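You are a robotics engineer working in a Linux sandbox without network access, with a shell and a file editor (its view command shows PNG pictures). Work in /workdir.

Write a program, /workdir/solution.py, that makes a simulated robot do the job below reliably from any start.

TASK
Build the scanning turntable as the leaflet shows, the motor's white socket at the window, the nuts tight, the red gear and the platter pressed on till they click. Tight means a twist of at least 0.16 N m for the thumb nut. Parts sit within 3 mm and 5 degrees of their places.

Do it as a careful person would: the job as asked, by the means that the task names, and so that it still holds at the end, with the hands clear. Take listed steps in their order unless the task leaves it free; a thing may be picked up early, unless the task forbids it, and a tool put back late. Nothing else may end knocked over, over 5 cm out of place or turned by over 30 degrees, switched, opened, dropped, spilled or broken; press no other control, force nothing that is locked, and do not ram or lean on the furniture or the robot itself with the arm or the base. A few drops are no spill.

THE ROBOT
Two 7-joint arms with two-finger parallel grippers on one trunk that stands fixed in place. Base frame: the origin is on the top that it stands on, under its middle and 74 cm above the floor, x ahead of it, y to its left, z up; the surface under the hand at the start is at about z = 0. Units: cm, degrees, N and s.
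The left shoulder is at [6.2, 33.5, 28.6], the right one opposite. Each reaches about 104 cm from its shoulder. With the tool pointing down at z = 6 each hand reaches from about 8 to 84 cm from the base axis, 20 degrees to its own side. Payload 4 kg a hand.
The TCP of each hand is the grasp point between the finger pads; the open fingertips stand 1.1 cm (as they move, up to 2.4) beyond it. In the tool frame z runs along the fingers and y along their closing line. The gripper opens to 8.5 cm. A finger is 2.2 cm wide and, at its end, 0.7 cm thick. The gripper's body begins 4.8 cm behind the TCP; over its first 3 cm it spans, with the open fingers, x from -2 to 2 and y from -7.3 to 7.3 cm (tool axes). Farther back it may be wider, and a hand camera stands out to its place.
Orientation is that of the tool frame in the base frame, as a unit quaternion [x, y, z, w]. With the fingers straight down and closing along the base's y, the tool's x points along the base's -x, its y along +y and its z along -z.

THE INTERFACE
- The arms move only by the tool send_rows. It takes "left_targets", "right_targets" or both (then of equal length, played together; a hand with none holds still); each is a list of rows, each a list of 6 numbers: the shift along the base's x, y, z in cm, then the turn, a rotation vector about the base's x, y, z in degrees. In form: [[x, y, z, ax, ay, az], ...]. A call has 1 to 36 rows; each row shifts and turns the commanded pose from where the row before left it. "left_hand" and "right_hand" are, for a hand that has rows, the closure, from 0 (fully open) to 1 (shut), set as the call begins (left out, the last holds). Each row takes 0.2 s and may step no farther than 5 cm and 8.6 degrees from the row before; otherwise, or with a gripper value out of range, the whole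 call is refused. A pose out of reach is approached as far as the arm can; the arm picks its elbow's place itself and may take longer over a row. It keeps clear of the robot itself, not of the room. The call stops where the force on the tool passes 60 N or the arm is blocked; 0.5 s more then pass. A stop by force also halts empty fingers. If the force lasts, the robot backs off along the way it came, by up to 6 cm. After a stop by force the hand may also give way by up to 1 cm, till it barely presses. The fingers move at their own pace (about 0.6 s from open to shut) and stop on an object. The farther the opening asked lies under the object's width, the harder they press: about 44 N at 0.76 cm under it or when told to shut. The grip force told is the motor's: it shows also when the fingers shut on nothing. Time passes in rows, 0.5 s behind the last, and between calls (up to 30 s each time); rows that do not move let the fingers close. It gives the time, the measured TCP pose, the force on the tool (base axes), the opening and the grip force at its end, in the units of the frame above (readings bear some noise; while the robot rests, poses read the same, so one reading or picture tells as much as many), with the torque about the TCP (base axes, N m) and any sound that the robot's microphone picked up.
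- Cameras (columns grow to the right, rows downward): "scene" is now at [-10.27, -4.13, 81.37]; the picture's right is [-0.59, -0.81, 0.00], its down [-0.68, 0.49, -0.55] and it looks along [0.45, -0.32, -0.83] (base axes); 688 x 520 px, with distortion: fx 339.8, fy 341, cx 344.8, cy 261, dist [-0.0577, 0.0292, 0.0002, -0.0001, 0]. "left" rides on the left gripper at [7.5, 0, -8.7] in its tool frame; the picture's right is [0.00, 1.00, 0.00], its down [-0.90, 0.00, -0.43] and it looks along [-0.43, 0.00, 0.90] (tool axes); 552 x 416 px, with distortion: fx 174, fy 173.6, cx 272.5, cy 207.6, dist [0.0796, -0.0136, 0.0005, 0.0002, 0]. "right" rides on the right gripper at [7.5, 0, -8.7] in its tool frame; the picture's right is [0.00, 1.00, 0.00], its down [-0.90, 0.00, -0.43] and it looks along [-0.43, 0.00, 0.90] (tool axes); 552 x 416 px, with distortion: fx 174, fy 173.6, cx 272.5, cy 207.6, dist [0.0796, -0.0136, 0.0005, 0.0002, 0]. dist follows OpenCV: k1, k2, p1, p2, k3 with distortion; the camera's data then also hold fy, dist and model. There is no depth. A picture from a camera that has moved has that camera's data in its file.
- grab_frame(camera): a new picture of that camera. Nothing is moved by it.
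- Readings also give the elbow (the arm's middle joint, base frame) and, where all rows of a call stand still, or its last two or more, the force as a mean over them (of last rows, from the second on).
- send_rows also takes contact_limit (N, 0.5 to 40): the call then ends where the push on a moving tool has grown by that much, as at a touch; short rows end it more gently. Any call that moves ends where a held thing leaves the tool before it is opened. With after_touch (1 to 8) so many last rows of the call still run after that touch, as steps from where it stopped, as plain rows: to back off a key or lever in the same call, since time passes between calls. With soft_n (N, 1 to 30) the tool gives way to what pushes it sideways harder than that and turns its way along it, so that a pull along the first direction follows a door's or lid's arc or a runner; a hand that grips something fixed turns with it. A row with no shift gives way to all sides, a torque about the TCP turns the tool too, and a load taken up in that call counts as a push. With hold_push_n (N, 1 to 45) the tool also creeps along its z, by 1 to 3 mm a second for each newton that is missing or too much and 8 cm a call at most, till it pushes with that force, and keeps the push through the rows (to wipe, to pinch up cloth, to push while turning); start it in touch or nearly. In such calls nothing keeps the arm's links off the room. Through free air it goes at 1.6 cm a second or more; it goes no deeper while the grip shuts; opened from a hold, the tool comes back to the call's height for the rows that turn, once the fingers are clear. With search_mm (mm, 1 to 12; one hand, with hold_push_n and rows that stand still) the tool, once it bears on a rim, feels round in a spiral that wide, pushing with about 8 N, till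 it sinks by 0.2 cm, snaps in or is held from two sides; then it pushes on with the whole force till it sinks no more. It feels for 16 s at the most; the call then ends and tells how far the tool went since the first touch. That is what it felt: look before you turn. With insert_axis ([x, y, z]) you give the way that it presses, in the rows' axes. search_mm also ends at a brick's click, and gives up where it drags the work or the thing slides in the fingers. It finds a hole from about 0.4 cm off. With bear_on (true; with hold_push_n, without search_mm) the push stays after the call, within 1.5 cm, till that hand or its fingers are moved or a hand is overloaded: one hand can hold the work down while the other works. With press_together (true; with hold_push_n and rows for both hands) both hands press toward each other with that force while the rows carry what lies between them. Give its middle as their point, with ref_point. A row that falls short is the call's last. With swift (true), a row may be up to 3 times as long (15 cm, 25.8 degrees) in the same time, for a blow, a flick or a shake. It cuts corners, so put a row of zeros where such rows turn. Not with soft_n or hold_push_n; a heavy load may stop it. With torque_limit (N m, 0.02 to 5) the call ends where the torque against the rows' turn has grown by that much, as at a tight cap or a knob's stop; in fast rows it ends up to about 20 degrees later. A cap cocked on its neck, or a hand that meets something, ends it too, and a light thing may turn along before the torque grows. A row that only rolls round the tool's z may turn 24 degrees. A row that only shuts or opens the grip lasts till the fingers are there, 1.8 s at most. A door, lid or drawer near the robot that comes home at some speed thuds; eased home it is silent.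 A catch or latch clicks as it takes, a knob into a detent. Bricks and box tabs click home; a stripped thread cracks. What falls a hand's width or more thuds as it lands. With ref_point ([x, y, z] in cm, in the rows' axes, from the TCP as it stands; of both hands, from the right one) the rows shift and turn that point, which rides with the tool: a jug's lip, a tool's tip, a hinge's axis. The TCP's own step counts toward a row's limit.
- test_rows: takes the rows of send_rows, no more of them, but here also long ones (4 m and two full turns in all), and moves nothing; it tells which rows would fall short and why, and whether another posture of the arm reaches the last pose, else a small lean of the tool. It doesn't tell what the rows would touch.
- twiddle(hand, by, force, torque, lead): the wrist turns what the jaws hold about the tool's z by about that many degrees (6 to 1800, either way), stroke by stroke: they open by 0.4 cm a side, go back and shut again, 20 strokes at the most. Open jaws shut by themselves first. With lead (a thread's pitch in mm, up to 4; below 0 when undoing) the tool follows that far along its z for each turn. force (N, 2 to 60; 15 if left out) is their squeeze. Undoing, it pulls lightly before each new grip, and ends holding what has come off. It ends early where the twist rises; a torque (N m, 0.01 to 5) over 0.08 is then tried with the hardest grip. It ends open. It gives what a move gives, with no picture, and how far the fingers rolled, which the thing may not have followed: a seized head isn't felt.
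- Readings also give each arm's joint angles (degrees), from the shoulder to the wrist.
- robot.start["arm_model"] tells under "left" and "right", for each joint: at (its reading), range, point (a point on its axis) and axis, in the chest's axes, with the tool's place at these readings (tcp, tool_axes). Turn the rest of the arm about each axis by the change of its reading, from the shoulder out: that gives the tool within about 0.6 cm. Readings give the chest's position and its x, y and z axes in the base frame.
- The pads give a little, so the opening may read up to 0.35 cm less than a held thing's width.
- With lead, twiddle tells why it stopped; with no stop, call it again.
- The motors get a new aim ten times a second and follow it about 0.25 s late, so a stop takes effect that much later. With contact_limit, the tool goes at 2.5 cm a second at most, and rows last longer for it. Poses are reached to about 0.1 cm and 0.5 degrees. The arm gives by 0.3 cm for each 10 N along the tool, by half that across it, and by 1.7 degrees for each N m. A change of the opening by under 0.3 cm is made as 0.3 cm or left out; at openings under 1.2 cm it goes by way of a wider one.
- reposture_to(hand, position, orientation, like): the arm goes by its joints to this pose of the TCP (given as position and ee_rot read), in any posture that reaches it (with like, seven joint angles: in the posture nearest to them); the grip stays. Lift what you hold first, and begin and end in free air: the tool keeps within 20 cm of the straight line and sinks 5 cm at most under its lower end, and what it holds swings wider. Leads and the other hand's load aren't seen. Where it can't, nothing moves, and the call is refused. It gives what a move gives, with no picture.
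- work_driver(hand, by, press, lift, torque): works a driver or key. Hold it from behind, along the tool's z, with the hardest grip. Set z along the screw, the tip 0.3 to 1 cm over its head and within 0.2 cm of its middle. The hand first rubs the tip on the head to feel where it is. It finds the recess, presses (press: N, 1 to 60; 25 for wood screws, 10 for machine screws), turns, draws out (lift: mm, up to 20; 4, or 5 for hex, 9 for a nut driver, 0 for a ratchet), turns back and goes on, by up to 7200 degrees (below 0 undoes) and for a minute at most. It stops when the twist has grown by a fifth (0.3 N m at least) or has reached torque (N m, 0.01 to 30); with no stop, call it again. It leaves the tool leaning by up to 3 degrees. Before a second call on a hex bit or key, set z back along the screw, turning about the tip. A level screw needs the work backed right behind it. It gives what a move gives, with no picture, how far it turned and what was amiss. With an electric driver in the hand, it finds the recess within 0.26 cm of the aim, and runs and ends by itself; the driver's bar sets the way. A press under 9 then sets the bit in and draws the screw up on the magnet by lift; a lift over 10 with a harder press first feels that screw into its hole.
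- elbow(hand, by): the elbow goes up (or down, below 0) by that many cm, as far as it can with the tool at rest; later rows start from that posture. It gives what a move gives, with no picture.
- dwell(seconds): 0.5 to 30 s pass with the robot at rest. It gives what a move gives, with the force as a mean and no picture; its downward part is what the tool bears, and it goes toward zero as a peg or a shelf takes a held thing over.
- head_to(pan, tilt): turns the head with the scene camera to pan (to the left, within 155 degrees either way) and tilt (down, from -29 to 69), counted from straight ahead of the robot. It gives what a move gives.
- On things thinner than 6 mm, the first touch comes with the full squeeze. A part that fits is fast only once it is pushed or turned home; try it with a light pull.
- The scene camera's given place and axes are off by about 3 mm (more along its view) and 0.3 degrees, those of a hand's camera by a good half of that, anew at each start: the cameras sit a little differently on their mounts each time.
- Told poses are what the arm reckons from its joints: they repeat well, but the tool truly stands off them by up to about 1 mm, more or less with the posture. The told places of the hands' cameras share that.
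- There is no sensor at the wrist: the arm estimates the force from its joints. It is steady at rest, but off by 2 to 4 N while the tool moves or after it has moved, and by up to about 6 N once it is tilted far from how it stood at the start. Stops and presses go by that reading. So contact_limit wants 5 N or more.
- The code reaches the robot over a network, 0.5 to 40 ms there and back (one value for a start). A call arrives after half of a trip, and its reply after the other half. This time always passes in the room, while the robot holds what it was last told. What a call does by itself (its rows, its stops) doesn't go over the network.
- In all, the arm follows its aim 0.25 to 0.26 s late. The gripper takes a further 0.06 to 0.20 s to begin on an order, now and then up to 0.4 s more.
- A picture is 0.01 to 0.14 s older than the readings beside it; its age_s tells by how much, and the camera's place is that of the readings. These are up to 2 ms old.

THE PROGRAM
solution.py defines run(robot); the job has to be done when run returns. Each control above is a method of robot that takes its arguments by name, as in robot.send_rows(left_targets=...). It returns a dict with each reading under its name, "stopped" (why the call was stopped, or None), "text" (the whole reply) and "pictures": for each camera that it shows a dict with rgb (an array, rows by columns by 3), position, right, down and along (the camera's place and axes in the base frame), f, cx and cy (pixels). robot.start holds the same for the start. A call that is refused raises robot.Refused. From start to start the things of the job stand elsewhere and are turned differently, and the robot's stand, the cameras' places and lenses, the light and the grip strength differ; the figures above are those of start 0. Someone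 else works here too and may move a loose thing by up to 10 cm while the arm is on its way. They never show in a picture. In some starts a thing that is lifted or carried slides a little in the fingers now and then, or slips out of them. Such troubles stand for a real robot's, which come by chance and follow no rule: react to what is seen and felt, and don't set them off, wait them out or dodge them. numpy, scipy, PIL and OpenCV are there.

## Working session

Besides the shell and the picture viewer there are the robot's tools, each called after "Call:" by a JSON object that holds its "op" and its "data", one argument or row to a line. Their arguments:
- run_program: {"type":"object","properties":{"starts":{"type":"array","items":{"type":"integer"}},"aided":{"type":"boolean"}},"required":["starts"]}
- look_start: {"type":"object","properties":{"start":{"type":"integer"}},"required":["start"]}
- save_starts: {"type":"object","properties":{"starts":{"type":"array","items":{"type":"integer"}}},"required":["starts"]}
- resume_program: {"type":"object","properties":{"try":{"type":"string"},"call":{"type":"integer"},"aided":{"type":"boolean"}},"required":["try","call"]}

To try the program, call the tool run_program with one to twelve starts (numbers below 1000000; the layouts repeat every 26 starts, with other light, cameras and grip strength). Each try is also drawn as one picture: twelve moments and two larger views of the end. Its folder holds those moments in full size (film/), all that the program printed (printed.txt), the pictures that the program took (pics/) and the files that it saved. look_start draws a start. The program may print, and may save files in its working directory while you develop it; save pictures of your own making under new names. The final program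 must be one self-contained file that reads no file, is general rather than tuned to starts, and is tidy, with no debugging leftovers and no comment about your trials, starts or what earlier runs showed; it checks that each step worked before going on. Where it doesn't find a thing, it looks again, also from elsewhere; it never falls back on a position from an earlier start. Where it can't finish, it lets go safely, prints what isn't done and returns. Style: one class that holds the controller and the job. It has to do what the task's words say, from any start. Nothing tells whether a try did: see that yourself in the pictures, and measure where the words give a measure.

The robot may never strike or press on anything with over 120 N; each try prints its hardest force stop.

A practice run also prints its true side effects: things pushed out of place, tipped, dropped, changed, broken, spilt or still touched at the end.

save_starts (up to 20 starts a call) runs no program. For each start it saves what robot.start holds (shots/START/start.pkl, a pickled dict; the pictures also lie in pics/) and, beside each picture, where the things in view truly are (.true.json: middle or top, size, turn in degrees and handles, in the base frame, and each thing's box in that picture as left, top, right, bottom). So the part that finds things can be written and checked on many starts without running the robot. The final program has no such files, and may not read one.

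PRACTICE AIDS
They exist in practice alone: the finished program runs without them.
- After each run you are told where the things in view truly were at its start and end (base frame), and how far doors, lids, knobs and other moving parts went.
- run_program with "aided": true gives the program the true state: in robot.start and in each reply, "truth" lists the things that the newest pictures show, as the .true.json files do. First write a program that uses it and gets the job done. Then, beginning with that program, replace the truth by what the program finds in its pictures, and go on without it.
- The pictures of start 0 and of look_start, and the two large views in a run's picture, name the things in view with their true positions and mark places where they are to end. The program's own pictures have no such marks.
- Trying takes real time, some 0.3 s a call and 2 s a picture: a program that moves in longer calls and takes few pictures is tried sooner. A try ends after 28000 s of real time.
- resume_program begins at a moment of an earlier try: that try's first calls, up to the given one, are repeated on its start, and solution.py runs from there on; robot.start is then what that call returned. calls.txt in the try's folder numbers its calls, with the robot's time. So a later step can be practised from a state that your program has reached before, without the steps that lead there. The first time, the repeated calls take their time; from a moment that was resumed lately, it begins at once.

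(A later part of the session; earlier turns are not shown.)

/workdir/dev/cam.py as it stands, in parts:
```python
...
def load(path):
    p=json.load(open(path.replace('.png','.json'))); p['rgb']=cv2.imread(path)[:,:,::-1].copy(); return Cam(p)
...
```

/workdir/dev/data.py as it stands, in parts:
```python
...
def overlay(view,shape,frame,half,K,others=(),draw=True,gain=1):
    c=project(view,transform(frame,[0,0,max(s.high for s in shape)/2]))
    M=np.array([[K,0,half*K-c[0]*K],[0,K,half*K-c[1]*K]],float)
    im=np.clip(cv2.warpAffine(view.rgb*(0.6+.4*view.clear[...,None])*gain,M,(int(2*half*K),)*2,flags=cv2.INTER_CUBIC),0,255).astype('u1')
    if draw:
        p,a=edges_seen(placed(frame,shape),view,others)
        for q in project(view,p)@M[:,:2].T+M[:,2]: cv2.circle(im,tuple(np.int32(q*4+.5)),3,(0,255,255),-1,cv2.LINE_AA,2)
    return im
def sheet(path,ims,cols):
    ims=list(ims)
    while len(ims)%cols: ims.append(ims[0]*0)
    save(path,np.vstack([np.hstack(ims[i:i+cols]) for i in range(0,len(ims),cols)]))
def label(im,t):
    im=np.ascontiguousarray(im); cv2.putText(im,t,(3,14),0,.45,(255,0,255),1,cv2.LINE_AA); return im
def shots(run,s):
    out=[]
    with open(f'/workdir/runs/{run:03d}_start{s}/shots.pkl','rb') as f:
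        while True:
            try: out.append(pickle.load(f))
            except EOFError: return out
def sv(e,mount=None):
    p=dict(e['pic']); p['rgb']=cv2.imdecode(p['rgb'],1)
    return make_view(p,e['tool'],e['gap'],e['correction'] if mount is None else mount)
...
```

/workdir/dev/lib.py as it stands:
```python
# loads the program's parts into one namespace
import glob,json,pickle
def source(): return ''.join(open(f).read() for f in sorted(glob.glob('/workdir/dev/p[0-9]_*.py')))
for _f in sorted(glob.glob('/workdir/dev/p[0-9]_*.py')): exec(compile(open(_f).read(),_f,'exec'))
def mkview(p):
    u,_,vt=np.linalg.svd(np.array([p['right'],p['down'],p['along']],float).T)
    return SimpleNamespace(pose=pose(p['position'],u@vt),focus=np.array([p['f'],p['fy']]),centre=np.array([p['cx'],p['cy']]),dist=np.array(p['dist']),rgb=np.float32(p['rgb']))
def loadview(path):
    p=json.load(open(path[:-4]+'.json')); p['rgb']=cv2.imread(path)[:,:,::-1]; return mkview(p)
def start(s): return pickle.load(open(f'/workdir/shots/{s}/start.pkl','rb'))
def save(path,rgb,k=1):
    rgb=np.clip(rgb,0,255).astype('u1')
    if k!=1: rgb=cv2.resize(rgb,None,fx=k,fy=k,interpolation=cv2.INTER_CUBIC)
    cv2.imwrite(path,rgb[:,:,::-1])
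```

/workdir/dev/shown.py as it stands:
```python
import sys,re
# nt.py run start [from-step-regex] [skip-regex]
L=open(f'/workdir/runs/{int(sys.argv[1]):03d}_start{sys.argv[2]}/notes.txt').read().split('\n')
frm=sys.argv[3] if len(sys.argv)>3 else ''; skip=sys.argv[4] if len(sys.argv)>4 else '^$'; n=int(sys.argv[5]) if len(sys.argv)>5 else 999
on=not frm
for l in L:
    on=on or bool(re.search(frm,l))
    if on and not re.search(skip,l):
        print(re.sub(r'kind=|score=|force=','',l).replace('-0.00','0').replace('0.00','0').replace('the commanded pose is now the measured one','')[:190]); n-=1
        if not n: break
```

View /workdir/v/a.png

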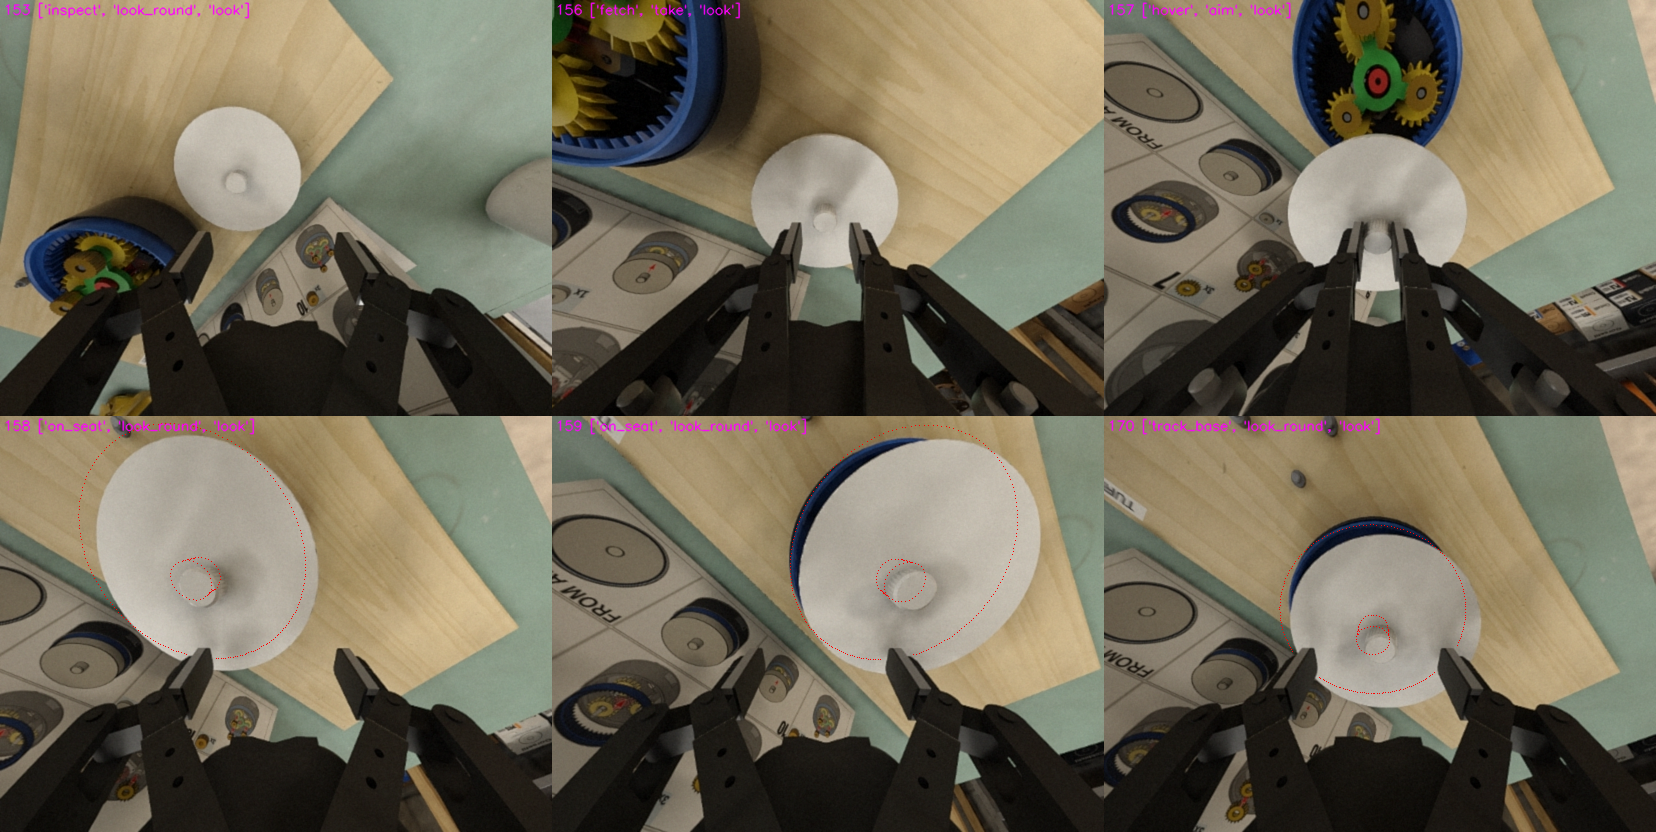

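```bash
cd /workdir/dev; for s in 72 54 52; do echo "--- $s"; python3 shown.py 17 $s '=== ring' 'elbow|reposture' 60 | awk '/=== bridge/{exit} {print}' | cut -c1-150 | head -42; done
```

```text
--- 72
578 c501 #109 === ring post=None cpu=43.96
587 c507 #112 inspect ring 0.99 colour=0.85 frame=[61.18 -17.52 1.20 yaw0.0 tilt0] true=d[0.02 0.02 0.05]tilt0yaw135.0
591 c510 #113 last look ring 0.57 moved=[0 0]
598 c516 #113 grip ring gap=0.39 off=[0.04 0.01 0.01]
602 c519 #114 held ring 0.46 moved=[-0.04 -0.02 0 -0.71 -0.32 -0.03] true=d[-0.04 -0.05 -0.03]tilt1yaw147.0
602 c519 #114 base 0.57 moved=[0 0.02 -0.09]
602 c519 #114 teeth sun clear=0.98 turn=0.24
602 c519 #114 teeth planet clear=0.96 turn=0.10
602 c519 #114 teeth planet clear=0.97 turn=0.12
602 c519 #114 teeth planet clear=0.91 turn=-0.05
604 c521 #115 held ring 0.49 moved=[-0.08 -0.09 0 0.02 0.13 -0.01] true=d[-0.08 0.02 0.03]tilt0yaw147.0
604 c521 #115 base 0.53 moved=[-0.04 0.03 -0.01]
604 c521 #115 teeth sun clear=0.72 turn=1.56
604 c521 #115 teeth planet clear=0.84 turn=-1.17
604 c521 #115 teeth planet clear=0.91 turn=-0.81
604 c521 #115 teeth planet clear=0.66 turn=-0.33
610 c528 #115 lowered ring foot=5.38 off=[0.03 0] [-0.20 -0.70 1.60]
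616 c535 #117 on seat ring 0.99 off=[0.09 -0.04 -0.02 -0.11 0.24 0] true=d[0.09 -0.05 0.05]tilt0yaw146.0
--- 54
550 c498 #110 === ring post=None cpu=39.00
557 c504 #113 inspect ring 1.03 colour=0.90 frame=[50.41 -22.65 1.20 yaw0.0 tilt0] true=d[-0.01 0.05 0.05]tilt0yaw91.0
560 c507 #114 last look ring 0.54 moved=[0.10 0]
566 c513 #114 grip ring gap=0.36 off=[0.02 0.01 -0.07]
569 c516 #115 held ring 0.43 moved=[-0.01 -0.02 0 -0.05 -0.12 0.02] true=d[-0.07 0.01 -0.06]tilt0yaw119.0
569 c516 #115 base 0.58 moved=[0.02 0.03 -0.27]
569 c516 #115 teeth sun clear=0.99 turn=-0.92
569 c516 #115 teeth planet clear=0.94 turn=-0.52
569 c516 #115 teeth planet clear=0.88 turn=1.98
569 c516 #115 teeth planet clear=0.99 turn=0.30
572 c519 #116 held ring 0.48 moved=[0.01 0.02 0 0.23 0.11 -0.01] true=d[-0.01 -0.08 -0.10]tilt0yaw118.0
572 c519 #116 base 0.49 moved=[0.05 -0.02 0.35]
572 c519 #116 teeth sun clear=0.28 turn=4.66
572 c519 #116 teeth planet clear=0.76 turn=1.09
572 c519 #116 teeth planet clear=0.71 turn=0.48
572 c519 #116 teeth planet clear=0.84 turn=-1.04
581 c527 #116 lowered ring foot=6.02 off=[-0.14 0.06] [-1.50 1.30 2.20]
590 c528 #116 searched foot=6.09 off=[-0.10 0.15] text=stopped in row 5 (right hand): it sank and bears again, or is held from two sides; 
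590 c528 #116 TROUBLE what=the ring did not go onto its seat
593 c531 #117 held ring 0.43 moved=[0.03 0.01 0 -0.13 -0.35 0.01] true=d[-0.01 0.01 -0.09]tilt0yaw119.0
593 c531 #117 base 0.53 moved=[-0.04 0.03 0.41]
593 c531 #117 teeth sun clear=0.96 turn=-1.23
593 c531 #117 teeth planet clear=0.50 turn=0.57
593 c531 #117 teeth planet clear=0.94 turn=-0.42
593 c531 #117 teeth planet clear=0.99 turn=5.30
597 c534 #118 held ring 0.49 moved=[0.01 0.05 0 0.39 0.10 -0.02] true=d[-0.05 -0.02 -0.15]tilt0yaw120.0
597 c534 #118 base 0.46 moved=[0.03 -0.05 -0.24]
597 c534 #118 teeth sun clear=0.43 turn=1.82
597 c534 #118 teeth planet clear=0.24 turn=1.92
597 c534 #118 teeth planet clear=0.66 turn=-0.01
597 c534 #118 teeth planet clear=0.72 turn=-1.11
604 c540 #118 lowered ring foot=6.28 off=[0.01 0.05] [-1.60 1.20 2.10]
609 c541 #118 searched foot=5.52 off=[-0.04 0.14] text=stopped in row 5 (right hand): it sank and bears again, or is held from two sides; 
614 c548 #120 on seat ring 1.04 off=[-0.07 0.10 -0.01 -0.66 -0.39 0] true=d[-0.07 0.13 0.05]tilt0yaw119.0
--- 52
520 c466 #102 === ring post=None cpu=39.02
529 c474 #105 inspect ring 1.04 colour=0.92 frame=[20.97 -25.47 1.20 yaw0.0 tilt0] true=d[0.03 -0.03 0.05]tilt0yaw0.0
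532 c477 #106 last look ring 0.53 moved=[0 0]
538 c483 #106 grip ring gap=0.36 off=[-0.05 -0.05 -0.05]
541 c486 #107 held ring 0.45 moved=[0.07 0.01 0.01 0.14 -0.08 -0.05] true=d[0.11 -0.09 0.02]tilt1yaw22.0
541 c486 #107 base 0.60 moved=[0.02 -0.02 0.09]
541 c486 #107 teeth sun clear=0.95 turn=-1.94
541 c486 #107 teeth planet clear=0.96 turn=-1.93
541 c486 #107 teeth planet clear=0.92 turn=3.34
541 c486 #107 teeth planet clear=0.97 turn=-0.19
544 c489 #108 held ring 0.49 moved=[0.09 -0.36 0.01 -0.55 1.37 0.03] true=d[0.01 -0.05 -0.10]tilt0yaw23.0
544 c489 #108 base 0.46 moved=[-0.02 -0.03 -0.12]
544 c489 #108 teeth sun clear=0.86 turn=3.01
544 c489 #108 teeth planet clear=0.85 turn=2.46
544 c489 #108 teeth planet clear=0.64 turn=-0.51
544 c489 #108 teeth planet clear=0.72 turn=-1.12
553 c497 #108 lowered ring foot=6.39 off=[0.24 0.01] [2.30 -0.20 1.80]
563 c498 #108 searched foot=6.57 off=[0.33 0.10] text=stopped in row 5 (right hand): it sank and bears again, or is held from two sides; 
563 c498 #108 TROUBLE what=the ring did not go onto its seat
566 c501 #109 held ring 0.46 moved=[-0.06 0.45 -0.01 0.69 -1.13 0.16] true=d[-0.33 -0.22 -0.21]tilt0yaw23.0
566 c501 #109 base 0.53 moved=[-0.02 -0.01 0.16]
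566 c501 #109 teeth sun clear=0.95 turn=-2.93
566 c501 #109 teeth planet clear=0.45 turn=-2.39
566 c501 #109 teeth planet clear=0.92 turn=0.41
566 c501 #109 teeth planet clear=0.37 turn=1.02
570 c504 #110 held ring 0.49 moved=[0.05 -0.04 0 0.04 -0.07 0.14] true=d[0.12 -0.02 -0.07]tilt1yaw23.0
570 c504 #110 base 0.46 moved=[0.02 0.02 -0.06]
570 c504 #110 teeth sun clear=0.43 turn=0.14
570 c504 #110 teeth planet clear=0.15 turn=-1.97
570 c504 #110 teeth planet clear=0.67 turn=-0.71
570 c504 #110 teeth planet clear=0.46 turn=1.40
577 c511 #110 lowered ring foot=6.00 off=[0.12 0.12] [0.30 1.10 3.10]
588 c512 #110 searched foot=5.53 off=[-0.28 -0.39] text=stopped in row 5 (right hand): it sank and bears again, or is held from two sides; 
594 c519 #112 on seat ring 0.85 off=[-0.03 -0.10 0.59 0.84 -2.53 0] true=d[-0.18 -0.36 0.05]tilt0yaw24.0
594 c519 #112 TROUBLE what=the ring is not seen at its place
597 c523 #114 on seat ring 0.86 off=[-0.03 -0.10 0.54 1.59 -1.62 0] true=d[-0.18 -0.36 0.05]tilt0yaw24.0
600 c526 #115 last look ring 0.43 moved=[0.10 -0.60]
600 c526 #115 TROUBLE what=the ring is no longer where it was seen
603 c530 #117 on seat ring 0.82 off=[-0.03 -0.12 0.49 1.48 -0.75 0] true=d[-0.18 -0.36 0.05]tilt0yaw24.0
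606 c533 #118 last look ring 0.46 moved=[0.10 -0.50]
606 c533 #118 TROUBLE what=the ring is no longer where it was seen
609 c537 #120 on seat ring 0.81 off=[-0.05 -0.11 0.52 1.96 -1.38 0] true=d[-0.18 -0.36 0.05]tilt0yaw24.0
```

```bash
cd /workdir/dev; python3 - <<'E'
import pickle,re
d=pickle.load(open('../runs/017_start53/reach.pkl','rb'))
k=list(d)[0]; print(k,d[k][0].keys()); 
import collections
c=collections.Counter(re.sub(r'[\d.]+','N',v[0]['text'])[:200] for v in d.values())
for t,n in c.most_common(8): print(n,t)
E
```

```text
(35, -150, -54) dict_keys(['stopped', 'text', 'every row is in reach', 'truth', 'pictures'])
185 every row is in reach
9 right hand would fall short: row N, N, N (row N: joint N at its end (N is at the shoulder); short by N cm and N degrees; no clear posture reaches the last pose from here; it does with the tool turned 
8 right hand would fall short: row N (row N: joint N at its end (N is at the shoulder); short by N cm and N degrees; no clear posture reaches the last pose from here; it does with the tool turned by [N,
6 right hand would fall short: row N, N (row N: joint N at its end (N is at the shoulder); short by N cm and N degrees; no clear posture reaches the last pose from here; it does with the tool turned by 
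6 right hand would fall short: row N, N, N, N, N (row N: joint N at its end (N is at the shoulder); short by N cm and N degrees; no clear posture reaches the last pose from here; it does with the tool t
5 right hand would fall short: row N, N, N, N (row N: joint N at its end (N is at the shoulder); short by N cm and N degrees; no clear posture reaches the last pose from here)
3 right hand would fall short: row N, N, N, N (row N: joint N at its end (N is at the shoulder); short by N cm and N degrees; no clear posture reaches the last pose from here; it does with the tool turn
3 right hand would fall short: row N (row N: joint N, N at its end (N is at the shoulder); short by N cm and N degrees; no clear posture reaches the last pose from here; it does with the tool turned by 
```

```bash
cd /workdir/dev; python3 - <<'E'
import pickle,re
d=pickle.load(open('../runs/017_start53/reach.pkl','rb'))
print('rows: r,lean ; cols roll -150..180 ; real/model  (Y reach, digit = joint at end)')
for lean in (-54,-42,-30,42,54):
  for r in (35,45,55,65):
    s=''
    for roll in range(-150,181,30):
        x,a,b,n=d[r,roll,lean]; t=x['text']
        m=re.search(r'joint ([\d, ]+) at',t)
        s+=f"{('Y' if 'every' in t else m.group(1).replace(', ','') if m else 'n')+'/'+('y' if a and b else '-'):>7}"
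    print(f'{lean:4d} {r}',s)
E
```

```text
rows: r,lean ; cols roll -150..180 ; real/model  (Y reach, digit = joint at end)
 -54 35     Y/-    Y/-    Y/-    Y/-    4/-    4/-    4/-    Y/-    Y/-    Y/-    Y/-    Y/-
 -54 45     Y/-    Y/-    Y/-    Y/-    Y/-    4/-    Y/-    Y/-    Y/-    Y/-    Y/-    6/-
 -54 55     6/-    Y/-    Y/y    Y/-    Y/-    Y/-    Y/-    Y/-    Y/y    Y/-    6/-    6/-
 -54 65     6/-    n/-    Y/y    Y/y    Y/-    Y/-    Y/-    Y/y    Y/y   46/-    6/-    6/-
 -42 35     Y/-    Y/-    Y/-    Y/-    4/-    4/-    4/-    Y/-    Y/-    Y/-    Y/-    Y/-
 -42 45     Y/-    Y/y    Y/y    Y/-    Y/-    Y/-    Y/-    Y/-    Y/y    Y/y    Y/-    Y/-
 -42 55     6/-    Y/y    Y/y    Y/y    Y/-    Y/-    Y/-    Y/y    Y/y    Y/y    6/-    6/-
 -42 65     6/-   46/-    Y/y    Y/y    Y/y    Y/-    Y/y    Y/y    Y/y   46/-    6/-    6/-
 -30 35     Y/-    Y/-    Y/-    Y/-    Y/-    4/-    4/-    Y/-    Y/-    Y/-    Y/-    Y/-
 -30 45     Y/-    Y/y    Y/y    Y/y    Y/-    Y/-    Y/-    Y/y    Y/y    Y/y    Y/-    Y/-
 -30 55     Y/-    Y/y    Y/y    Y/y    Y/y    Y/-    Y/y    Y/y    Y/y    Y/y    Y/-    Y/-
 -30 65     6/-   46/-    Y/y    Y/y    Y/y    Y/-    Y/y    Y/y    Y/y    4/-   46/-    6/-
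  42 35     4/-    Y/y    Y/y    Y/y    Y/y    Y/y    Y/y    Y/y    Y/y    Y/y    4/-    4/-
  42 45     Y/y    Y/y    Y/y    Y/y    Y/y    Y/y    Y/y    Y/y    Y/y    Y/y    Y/y    Y/-
  42 55     Y/y    Y/y    Y/y    Y/y    6/-    6/-    6/-    Y/y    Y/y    Y/y    Y/y    Y/y
  42 65     Y/y    Y/y    Y/y    6/-    6/-    6/-    6/-    6/-    Y/y    Y/y    Y/y    Y/-
  54 35     4/-    Y/y    Y/y    Y/y    Y/y    Y/y    Y/y    Y/y    Y/y    Y/y    4/-    4/-
  54 45     Y/y    Y/y    Y/y    Y/y    Y/-    6/-    Y/-    Y/y    Y/y    Y/y    Y/y    4/-
  54 55     Y/y    Y/y    Y/y    Y/-    6/-    6/-    6/-    Y/-    Y/y    Y/y    Y/y    Y/y
  54 65     Y/y    Y/y    Y/y    6/-    6/-    6/-    6/-    6/-    Y/y    Y/y    Y/y    Y/y
```

```bash
cd /workdir/dev; for r in "16 55" "16 64" "17 52" "17 54" "17 55" "17 64" "17 71" "17 72"; do echo "--- $r"; python3 shown.py $r | grep -E 'TROUBLE|EVENT' | grep -v 'heard=snap' | awk '{k=$0; sub(/^[0-9]+ c[0-9]+ #[0-9]+ /,"",k); if(!(k in s)){s[k]=1; print}}' | cut -c1-170 | head -12; done; python3 shown.py 17 72 '=== bridge' 'elbow|teeth' 200 | grep -B8 -A8 slipped | cut -c1-170
```

```text
--- 16 55
175 #33 TROUBLE attempt=1 tb=None
308 #63 TROUBLE attempt=2 tb=None
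--- 16 64
230 #50 EVENT stopped=stopped in row 3 (right hand): the held thing left the tool;  heard=None tool=[35.19 8.31 14.40 yaw38.1 tilt180] [1.60 0.20 -0.90]
230 #50 TROUBLE attempt=1 tb=None
265 #63 TROUBLE attempt=2 tb=None
--- 17 52
394 c340 #76 EVENT control=send_rows stopped=stopped in row 1 (right hand): the held thing left the tool;  heard=None tool=[50.04 -18.61 9.81 yaw45.2 tilt180] [-1.20 -0.1
563 c498 #108 TROUBLE what=the ring did not go onto its seat
594 c519 #112 TROUBLE what=the ring is not seen at its place
600 c526 #115 TROUBLE what=the ring is no longer where it was seen
632 c561 #127 EVENT control=send_rows stopped=stopped in row 2 (right hand): the held thing left the tool;  heard=None tool=[47.66 -23.79 14.99 yaw8.9 tilt178] [0.60 0.10
632 c561 #127 TROUBLE what=the ring slipped out of the fingers
--- 17 54
303 c260 #62 TROUBLE what=the bearing is not seen at its place
337 c287 #68 EVENT control=send_rows stopped=stopped in row 1 (right hand): the held thing left the tool;  heard=None tool=[37.42 2.94 10.06 yaw30.1 tilt180] [0.30 0.80 0
590 c528 #116 TROUBLE what=the ring did not go onto its seat
1334 c765 #157 TROUBLE what=the platter is not on its seat
1367 c795 #172 TROUBLE what=the base is not to be seen
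--- 17 55
597 c514 #112 TROUBLE what=the ring did not go onto its seat
614 c529 #114 TROUBLE what=there is no room to lay the ring down
--- 17 64
122 c70 #22 TROUBLE what=the motor is not seen at its place
146 c94 #34 TROUBLE what=no motor is to be seen
--- 17 71
505 c461 #103 TROUBLE what=the planet is no longer where it was seen
617 c561 #129 TROUBLE what=the ring is not seen at its place
652 c587 #134 TROUBLE what=the ring did not go onto its seat
653 c588 #134 TROUBLE what=there is no room to lay the ring down
--- 17 72
467 c384 #86 TROUBLE what=the planet is not seen at its place
634 c550 #121 TROUBLE what=the bridge can't be brought to its seat as it is held
1164 c718 #149 EVENT control=send_rows stopped=stopped in row 4 (right hand): the held thing left the tool;  heard=None tool=[38.33 15.35 12.88 yaw59.7 tilt180] [-0.10 0.
1164 c718 #149 TROUBLE what=the nut slipped out of the fingers
1445 c826 #174 TROUBLE what=the platter is not on its seat
1474 c856 #189 TROUBLE what=the base is not to be seen
1138 c692 #143 twiddle high=-0.03 off=[0.08 -0.07] stopped=the twist at the wrist rose to the torque asked for rolled=0 joints=[52.50 30.20 21.40 106.80 -14.90 44.60 -81.
1141 c695 #143 tighten twist=0.36 rest=-0.06 z=11.78 gap=2.40
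1147 c702 #145 on seat nut 0.77 off=[0 -0.06 0.02 -1.57 -0.02 0] true=d[0.05 -0.02 0]tilt0yaw-135.0
1147 c702 #145 === nut post=2 cpu=57.84
1154 c708 #148 inspect nut 1.05 colour=0.97 frame=[38.35 15.37 1.20 yaw0.0 tilt0] true=d[1.95 -21.97 7.60]tilt0yaw-135.0
1157 c711 #149 last look nut 0.65 moved=[0 0]
1162 c717 #149 grip nut gap=2.40 off=[0 0.02 -0.09]
1164 c718 #149 EVENT control=send_rows stopped=stopped in row 4 (right hand): the held thing left the tool;  heard=None tool=[38.33 15.35 12.88 yaw59.7 tilt180] [-0.10 0.
1164 c718 #149 TROUBLE what=the nut slipped out of the fingers
1168 c723 #151 on seat nut 0.19 off=[-0.03 0 -0.03 -0.30 0.05 0] true=d[-1.64 -6.20 0]tilt0yaw137.0
1188 c743 #161 base 0.49 moved=[0.03 0.03 -0.56]
1188 c743 #161 survey found=pla1.2/1.0 nut1.0/0.9 corr=[-0.15 -0.01 -0.24 -0.38 -0.22 0.05] base=[36.66 -5.60 1.20 yaw134.7 tilt0]
1197 c749 #164 inspect nut 1.04 colour=0.98 frame=[38.23 15.16 1.20 yaw0.0 tilt0] true=d[2.07 -21.76 7.60]tilt0yaw-135.0
1201 c752 #165 last look nut 0.62 moved=[0 0]
1207 c758 #165 grip nut gap=2.40 off=[-0.03 -0.04 0.02]
1211 c761 #166 held nut 0.77 moved=[-0.08 0.03 0 0 0.01 0] true=d[4.98 -2.69 -4.42]tilt0yaw137.0
1211 c761 #166 base 0.53 moved=[0.01 -0.01 0.08]
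```

```bash
cd /workdir/dev; grep -h -B1 searched ../runs/017_start*/notes.txt | grep lowered | cut -c1-110; echo; python3 shown.py 17 72 | grep -B7 -A3 'planet is not seen' | cut -c1-150; echo;  python3 shown.py 17 71 | grep -B9 -A6 'planet is no longer' | cut -c1-170; echo; python3 shown.py 17 55 '=== ring' 'teeth' 8 | cut -c1-150;  python3 shown.py 17 71 '=== ring' 'teeth' 8 | cut -c1-150; python3 shown.py 16 64 | grep -B5 -A14 'left the tool' | cut -c1-150
```

```text
472 c418 #92 lowered kind=planet foot=6.02 off=[0.01 0.04] force=[-0.90 -1.50 1.40]
553 c497 #108 lowered kind=ring foot=6.39 off=[0.24 0.01] force=[2.30 -0.20 1.80]
577 c511 #110 lowered kind=ring foot=6.00 off=[0.12 0.12] force=[0.30 1.10 3.10]
581 c527 #116 lowered kind=ring foot=6.02 off=[-0.14 0.06] force=[-1.50 1.30 2.20]
604 c540 #118 lowered kind=ring foot=6.28 off=[0.01 0.05] force=[-1.60 1.20 2.10]
450 c377 #84 lowered kind=planet foot=6.07 off=[0.04 0.03] force=[1.60 0.40 1.10]
592 c513 #112 lowered kind=ring foot=6.48 off=[0.11 -0.14] force=[0.90 -2.80 2.20]
610 c527 #114 lowered kind=ring foot=6.44 off=[0.03 -0.16] force=[1.60 -1.60 1.30]
626 c540 #116 lowered kind=ring foot=6.66 off=[0.06 -0.08] force=[0.20 -0.50 1.70]
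641 c554 #118 lowered kind=ring foot=6.71 off=[0.09 -0.06] force=[-0.40 -0.20 1.70]
108 c62 #20 lowered kind=motor foot=1.95 off=[-0.05 -0.01] force=[-0.30 -0.30 -2.60]
608 c553 #127 lowered kind=ring foot=6.60 off=[0.00 -0.12] force=[-0.70 -1.70 -0.50]
641 c586 #134 lowered kind=ring foot=6.16 off=[-0.13 0.06] force=[-2.00 2.00 0.70]
664 c601 #136 lowered kind=ring foot=6.34 off=[-0.06 0.08] force=[-0.50 0.40 0.80]
691 c616 #138 lowered kind=ring foot=6.37 off=[-0.01 0.14] force=[-0.30 -0.10 -0.50]
148 c97 #28 lowered kind=sun foot=7.12 off=[-0.03 -0.04] force=[-0.80 -0.60 1.40]
205 c137 #36 lowered kind=spacer foot=8.77 off=[0.00 0.10] force=[-0.30 -0.40 1.20]
457 c376 #84 lowered kind=planet foot=6.19 off=[0.04 -0.02] force=[-1.80 -0.30 0.10]

444 c361 #83 teeth sun clear=0.97 turn=-0.47
446 c364 #84 held planet 0.32 moved=[-0.36 -0.03 0 0 -0.29 0] true=d[0.27 0.31 0.66]tilt1yaw-74.0
446 c364 #84 base 0.58 moved=[0 0.01 0.17]
446 c364 #84 teeth sun clear=0.92 turn=-0.07
457 c376 #84 lowered planet foot=6.19 off=[0.04 -0.02] [-1.80 -0.30 0.10]
462 c377 #84 searched foot=4.82 off=[-0.29 -0.10] text=stopped in row 5 (right hand): it sank and bears again, or is held from two sides; 
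467 c384 #86 on seat planet 1.00 off=[0.05 0.23 0.98 0.72 -2.42 0] true=d[0.09 0.25 0.90]tilt9yaw-73.0
467 c384 #86 TROUBLE what=the planet is not seen at its place
470 c388 #88 on seat planet 1.01 off=[0.08 0.23 1.01 1.02 -2.99 0] true=d[0.09 0.25 0.90]tilt9yaw-73.0
472 c391 #89 last look planet 0.51 moved=[0 0]
478 c397 #89 grip planet gap=4.92 off=[0.04 -0.04 0]

480 c434 #97 base 0.57 moved=[-0.01 0 -0.24]
480 c434 #97 teeth sun clear=0.86 turn=0.13
480 c434 #97 teeth planet clear=0.93 turn=0.06
489 c445 #97 lowered planet foot=5.50 off=[0 0.02] [-0.60 1.40 2.70]
495 c452 #99 on seat planet 1.04 off=[0.01 0 0.10 0.32 1.17 0] true=d[0.06 0.01 0]tilt0yaw159.0
495 c452 #99 === planet post=2 cpu=38.98
502 c458 #102 inspect planet 1.12 colour=0.84 frame=[78.38 -22.54 1.05 yaw0.1 tilt24] true=d[0.08 0.04 0]tilt24yaw-29.0
502 c458 #102 relay way=[-30 0.35 0] pick=[78.81 -22.70 3.80 yaw11.3 tilt172] put=[49.74 -27.23 3.89 yaw50.0 tilt150]
505 c461 #103 last look planet -0.05 moved=[-0.60 -0.50]
505 c461 #103 TROUBLE what=the planet is no longer where it was seen
527 c482 #113 base 0.55 moved=[0.06 0.05 0.11]
527 c482 #113 survey found=pla1.2/1.0 rin0.9/0.8 bri1.1/0.7 pla1.1/0.8 nut1.0/0.9 nut0.8/0.8 nut0.9/0.6 corr=[-0.01 0.03 0.12 -0.08 0.04 0.21] base=[45.31 -12.84 1.20 yaw
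540 c488 #116 inspect planet 1.10 colour=0.86 frame=[85.17 -27.40 0 yaw0.0 tilt0] true=d[0.03 0 0]tilt0yaw-45.0
544 c491 #117 last look planet 0.58 moved=[0 0]
552 c497 #117 grip planet gap=4.91 off=[-0.06 0.11 -0.08]
556 c500 #118 held planet 0.48 moved=[0.05 0.06 0.03 0 0.05 0] true=d[0.08 -0.02 -0.17]tilt1yaw-1.0

564 c486 #106 === ring post=None cpu=42.84
570 c492 #109 inspect ring 1.02 colour=0.92 frame=[21.05 -27.88 1.20 yaw0.0 tilt0] true=d[-0.05 -0.02 0.05]tilt0yaw4.0
573 c495 #110 last look ring 0.51 moved=[0 0]
579 c501 #110 grip ring gap=0.32 off=[0.03 -0.02 0.02]
584 c504 #111 held ring 0.35 moved=[-0.15 0.36 -0.04 0.02 -0.53 0.10] true=d[-0.06 -0.10 -0.50]tilt4yaw-107.0
584 c504 #111 base 0.60 moved=[-0.05 -0.02 0.26]
585 c506 #112 held ring 0.41 moved=[-0.04 -0.01 0 -0.27 0.01 -0.01] true=d[0.03 0.29 -0.46]tilt4yaw-107.0
585 c506 #112 base 0.53 moved=[0.01 0.05 -0.18]
574 c521 #121 === ring post=None cpu=47.39
578 c524 #122 elbow dt=1.70 q3=[-75.60 -61.90]
581 c527 #123 elbow dt=1.10 q3=[-52.00 -52.00]
583 c529 #124 inspect ring 0.97 colour=0.93 frame=[19.26 -25.88 1.20 yaw0.0 tilt0] true=d[0.04 -0.02 0.05]tilt0yaw0.0
585 c530 #124 elbow dt=1.90 q3=[-72.60 -60.60]
590 c533 #125 last look ring 0.46 moved=[0 0]
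596 c539 #125 grip ring gap=0.29 off=[0.03 0.05 0.12]
598 c542 #126 held ring 0.25 moved=[0.31 0.12 -0.06 0.29 -0.04 0.13] true=d[0.50 0.15 -0.44]tilt5yaw-40.0
210 #46 confirm spacer 1.02 off=[0 0.03 0.17 -1.32 -0.40 0]
210 #46 === spacer post=2 cpu=23.73
217 #49 inspect spacer 0.98 colour=0.93 frame=[36.01 10.95 1.60 yaw0.0 tilt0]
220 #50 last look spacer 0.40 moved=[0.10 -0.10]
226 #50 grip spacer gap=1.35 off=[-0.05 0 -0.01]
230 #50 EVENT stopped=stopped in row 3 (right hand): the held thing left the tool;  heard=None tool=[35.19 8.31 14.40 yaw38.1 tilt180] [1.60 0.20 -0.9
230 #50 TROUBLE attempt=1 tb=None
247 #60 base 0.45 moved=[-0.01 -0.01 0.29]
247 #60 survey found=pla1.1/1.0 rin1.0/0.8 bri0.8/0.7 pla1.0/0.9 pla1.0/0.9 pla0.9/1.0 nut0.8/0.9 nut0.9/0.9 nut1.0/0.8 bea0.9/0.9 bea0.9/0.9 bea0.9/0
265 #63 inspect spacer 0.98 colour=0.53 frame=[31.60 0.02 1.20 yaw0.0 tilt0]
265 #63 TROUBLE attempt=2 tb=None
298 #81 base 0.46 moved=[-0.02 0.10 -0.16]
298 #81 survey found=pla1.1/1.0 rin1.0/0.7 bri0.9/0.7 pla1.1/0.9 pla1.1/0.9 pla1.0/0.9 nut1.0/0.9 nut1.0/0.8 nut0.9/0.8 bea0.9/0.9 bea0.8/0.8 bea0.8/0
313 #81 end 
```

```bash
cd /workdir/dev; python3 shown.py 17 72 | grep -B16 -A1 'c364 #84 held' | cut -c1-170; python3 shown.py 17 55 | grep -B12 -A3 'c377 #84 lowered' | cut -c1-150;  python3 shown.py 17 52 | grep -B9 -A3 'c418 #92 lowered' | cut -c1-150
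```

```text
395 c316 #75 base 0.65 moved=[0.01 -0.06 -0.66]
397 c319 #76 held bearing 0.61 moved=[-0.05 0.03 0 0 -0.07 0] true=d[0.05 -0.02 -0.03]tilt0yaw15.0
397 c319 #76 base 0.63 moved=[0.01 0.01 -0.38]
403 c326 #76 lowered bearing foot=8.47 off=[-0.01 0.02] [-1.70 2.00 0]
404 c327 #76 pushed foot=8.19 [-2.10 2.30 -2.90]
414 c335 #76 touch bearing high=2.63 [0.50 -0.30 3.10]
416 c336 #76 press high=1.41 clicked=False [-4.50 -5.30 28.50]
419 c337 #76 press high=-0.14 clicked=False [-8.10 -7.50 44.70]
424 c343 #78 on seat bearing 1.15 off=[-0.08 0.02 0.10 0.06 -0.09 0] true=d[-0.07 -0.04 -0.05]tilt0yaw15.0
424 c343 #78 === planet post=0 cpu=37.44
431 c349 #81 inspect planet 1.05 colour=0.93 frame=[20.46 13.21 1.20 yaw0.0 tilt0] true=d[0.04 -0.11 0]tilt0yaw-38.0
434 c352 #82 last look planet 0.56 moved=[0 -0.10]
440 c358 #82 grip planet gap=4.92 off=[-0.01 0.06 0.04]
444 c361 #83 held planet 0.29 moved=[-0.44 -0.01 0 0 -0.09 0] true=d[-0.05 -0.05 0.51]tilt0yaw-75.0
444 c361 #83 base 0.63 moved=[-0.06 -0.02 0.50]
444 c361 #83 teeth sun clear=0.97 turn=-0.47
446 c364 #84 held planet 0.32 moved=[-0.36 -0.03 0 0 -0.29 0] true=d[0.27 0.31 0.66]tilt1yaw-74.0
446 c364 #84 base 0.58 moved=[0 0.01 0.17]
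407 c338 #76 press high=-0.16 clicked=False [-7.90 -3.10 34.50]
412 c344 #78 on seat bearing 1.22 off=[0.02 0.02 -0.08 1.27 -0.11 0] true=d[-0.02 -0.04 -0.05]tilt0yaw131.0
412 c344 #78 === planet post=0 cpu=36.65
420 c350 #81 inspect planet 1.07 colour=0.85 frame=[69.65 -24.45 1.20 yaw0.0 tilt0] true=d[-0.05 -0.05 0]tilt0yaw159.0
424 c353 #82 last look planet 0.56 moved=[0 0]
431 c359 #82 grip planet gap=4.92 off=[-0.04 0.03 -0.02]
436 c362 #83 held planet 0.58 moved=[-0.09 -0.06 0 0 -0.16 0] true=d[0.06 0.03 0.01]tilt0yaw58.0
436 c362 #83 base 0.66 moved=[0 0.04 0.12]
436 c362 #83 teeth sun clear=0.92 turn=-0.06
439 c365 #84 held planet 0.59 moved=[0.05 0.02 0 0 0.03 0] true=d[-0.03 -0.06 -0.01]tilt1yaw58.0
439 c365 #84 base 0.60 moved=[-0.01 -0.01 -0.03]
439 c365 #84 teeth sun clear=0.90 turn=0.05
450 c377 #84 lowered planet foot=6.07 off=[0.04 0.03] [1.60 0.40 1.10]
453 c378 #84 searched foot=5.50 off=[0.01 0.02] text=stopped in row 5 (right hand): it sank and bears again, or is held from two sides; 
457 c385 #86 on seat planet 0.98 off=[0 0.02 0.08 0.44 0.20 0] true=d[0.03 -0.01 0]tilt0yaw58.0
457 c385 #86 === planet post=1 cpu=38.21
456 c400 #90 grip planet gap=4.92 off=[0 -0.04 0.08]
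460 c403 #91 held planet 0.42 moved=[-0.03 0.05 0 0 -0.36 0] true=d[0.06 -0.04 -0.02]tilt0yaw79.0
460 c403 #91 base 0.62 moved=[0.01 -0.02 -0.14]
460 c403 #91 teeth sun clear=0.98 turn=0.38
460 c403 #91 teeth planet clear=0.98 turn=0.08
462 c406 #92 held planet 0.43 moved=[0 -0.08 0 0 0.14 0] true=d[0.05 0.06 -0.03]tilt0yaw79.0
462 c406 #92 base 0.62 moved=[-0.02 0 0.16]
462 c406 #92 teeth sun clear=0.99 turn=0.05
462 c406 #92 teeth planet clear=0.84 turn=-0.53
472 c418 #92 lowered planet foot=6.02 off=[0.01 0.04] [-0.90 -1.50 1.40]
474 c419 #92 searched foot=5.48 off=[0 0.05] text=stopped in row 5 (right hand): it sank and bears again, or is held from two sides; 
479 c426 #94 on seat planet 0.93 off=[0.03 0.04 0.08 -0.52 0.54 0] true=d[0.07 0.02 0]tilt0yaw79.0
479 c426 #94 === planet post=2 cpu=37.33
```

```bash
cd /workdir/dev; grep -h socket ../runs/01[67]_start*/notes.txt | cut -c1-60; cat > t16.py <<'E'
from data import *
ims=[]
for run,s in ((17,52),(17,54),(17,55),(17,64),(17,71),(17,72)):
    S=[e for e in shots(run,s)[:30] if 'inspect' in e['who']][:4]
    for e in S:
        v=sv(e); m=[p for p in e['loose'] if p.kind=='motor'][0]
        ims.append(label(overlay(v,SHAPES['motor'],m.frame,35,3,draw=False),str(s)))
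sheet('../v/a.png',ims,8)
E
python3 t16.py
```

```text
74 #17 socket lead=0.19 yaw=88.49
101 #22 socket lead=0.25 yaw=149.79
131 #27 socket lead=0.19 yaw=149.78
157 #32 socket lead=0.11 yaw=164.82
212 #47 socket lead=0.14 yaw=165.29
239 #52 socket lead=0.13 yaw=165.09
265 #57 socket lead=0.14 yaw=164.80
291 #62 socket lead=0.13 yaw=165.13
73 #17 socket lead=0.16 yaw=-133.17
82 c41 #17 socket lead=0.15 yaw=89.86
81 c40 #17 socket lead=0.16 yaw=-179.12
84 c41 #17 socket lead=0.21 yaw=88.57
82 c40 #17 socket lead=0.07 yaw=-133.21
82 c41 #17 socket lead=0.19 yaw=89.88
109 c65 #22 socket lead=0.10 yaw=120.04
83 c40 #17 socket lead=0.31 yaw=30.49
```

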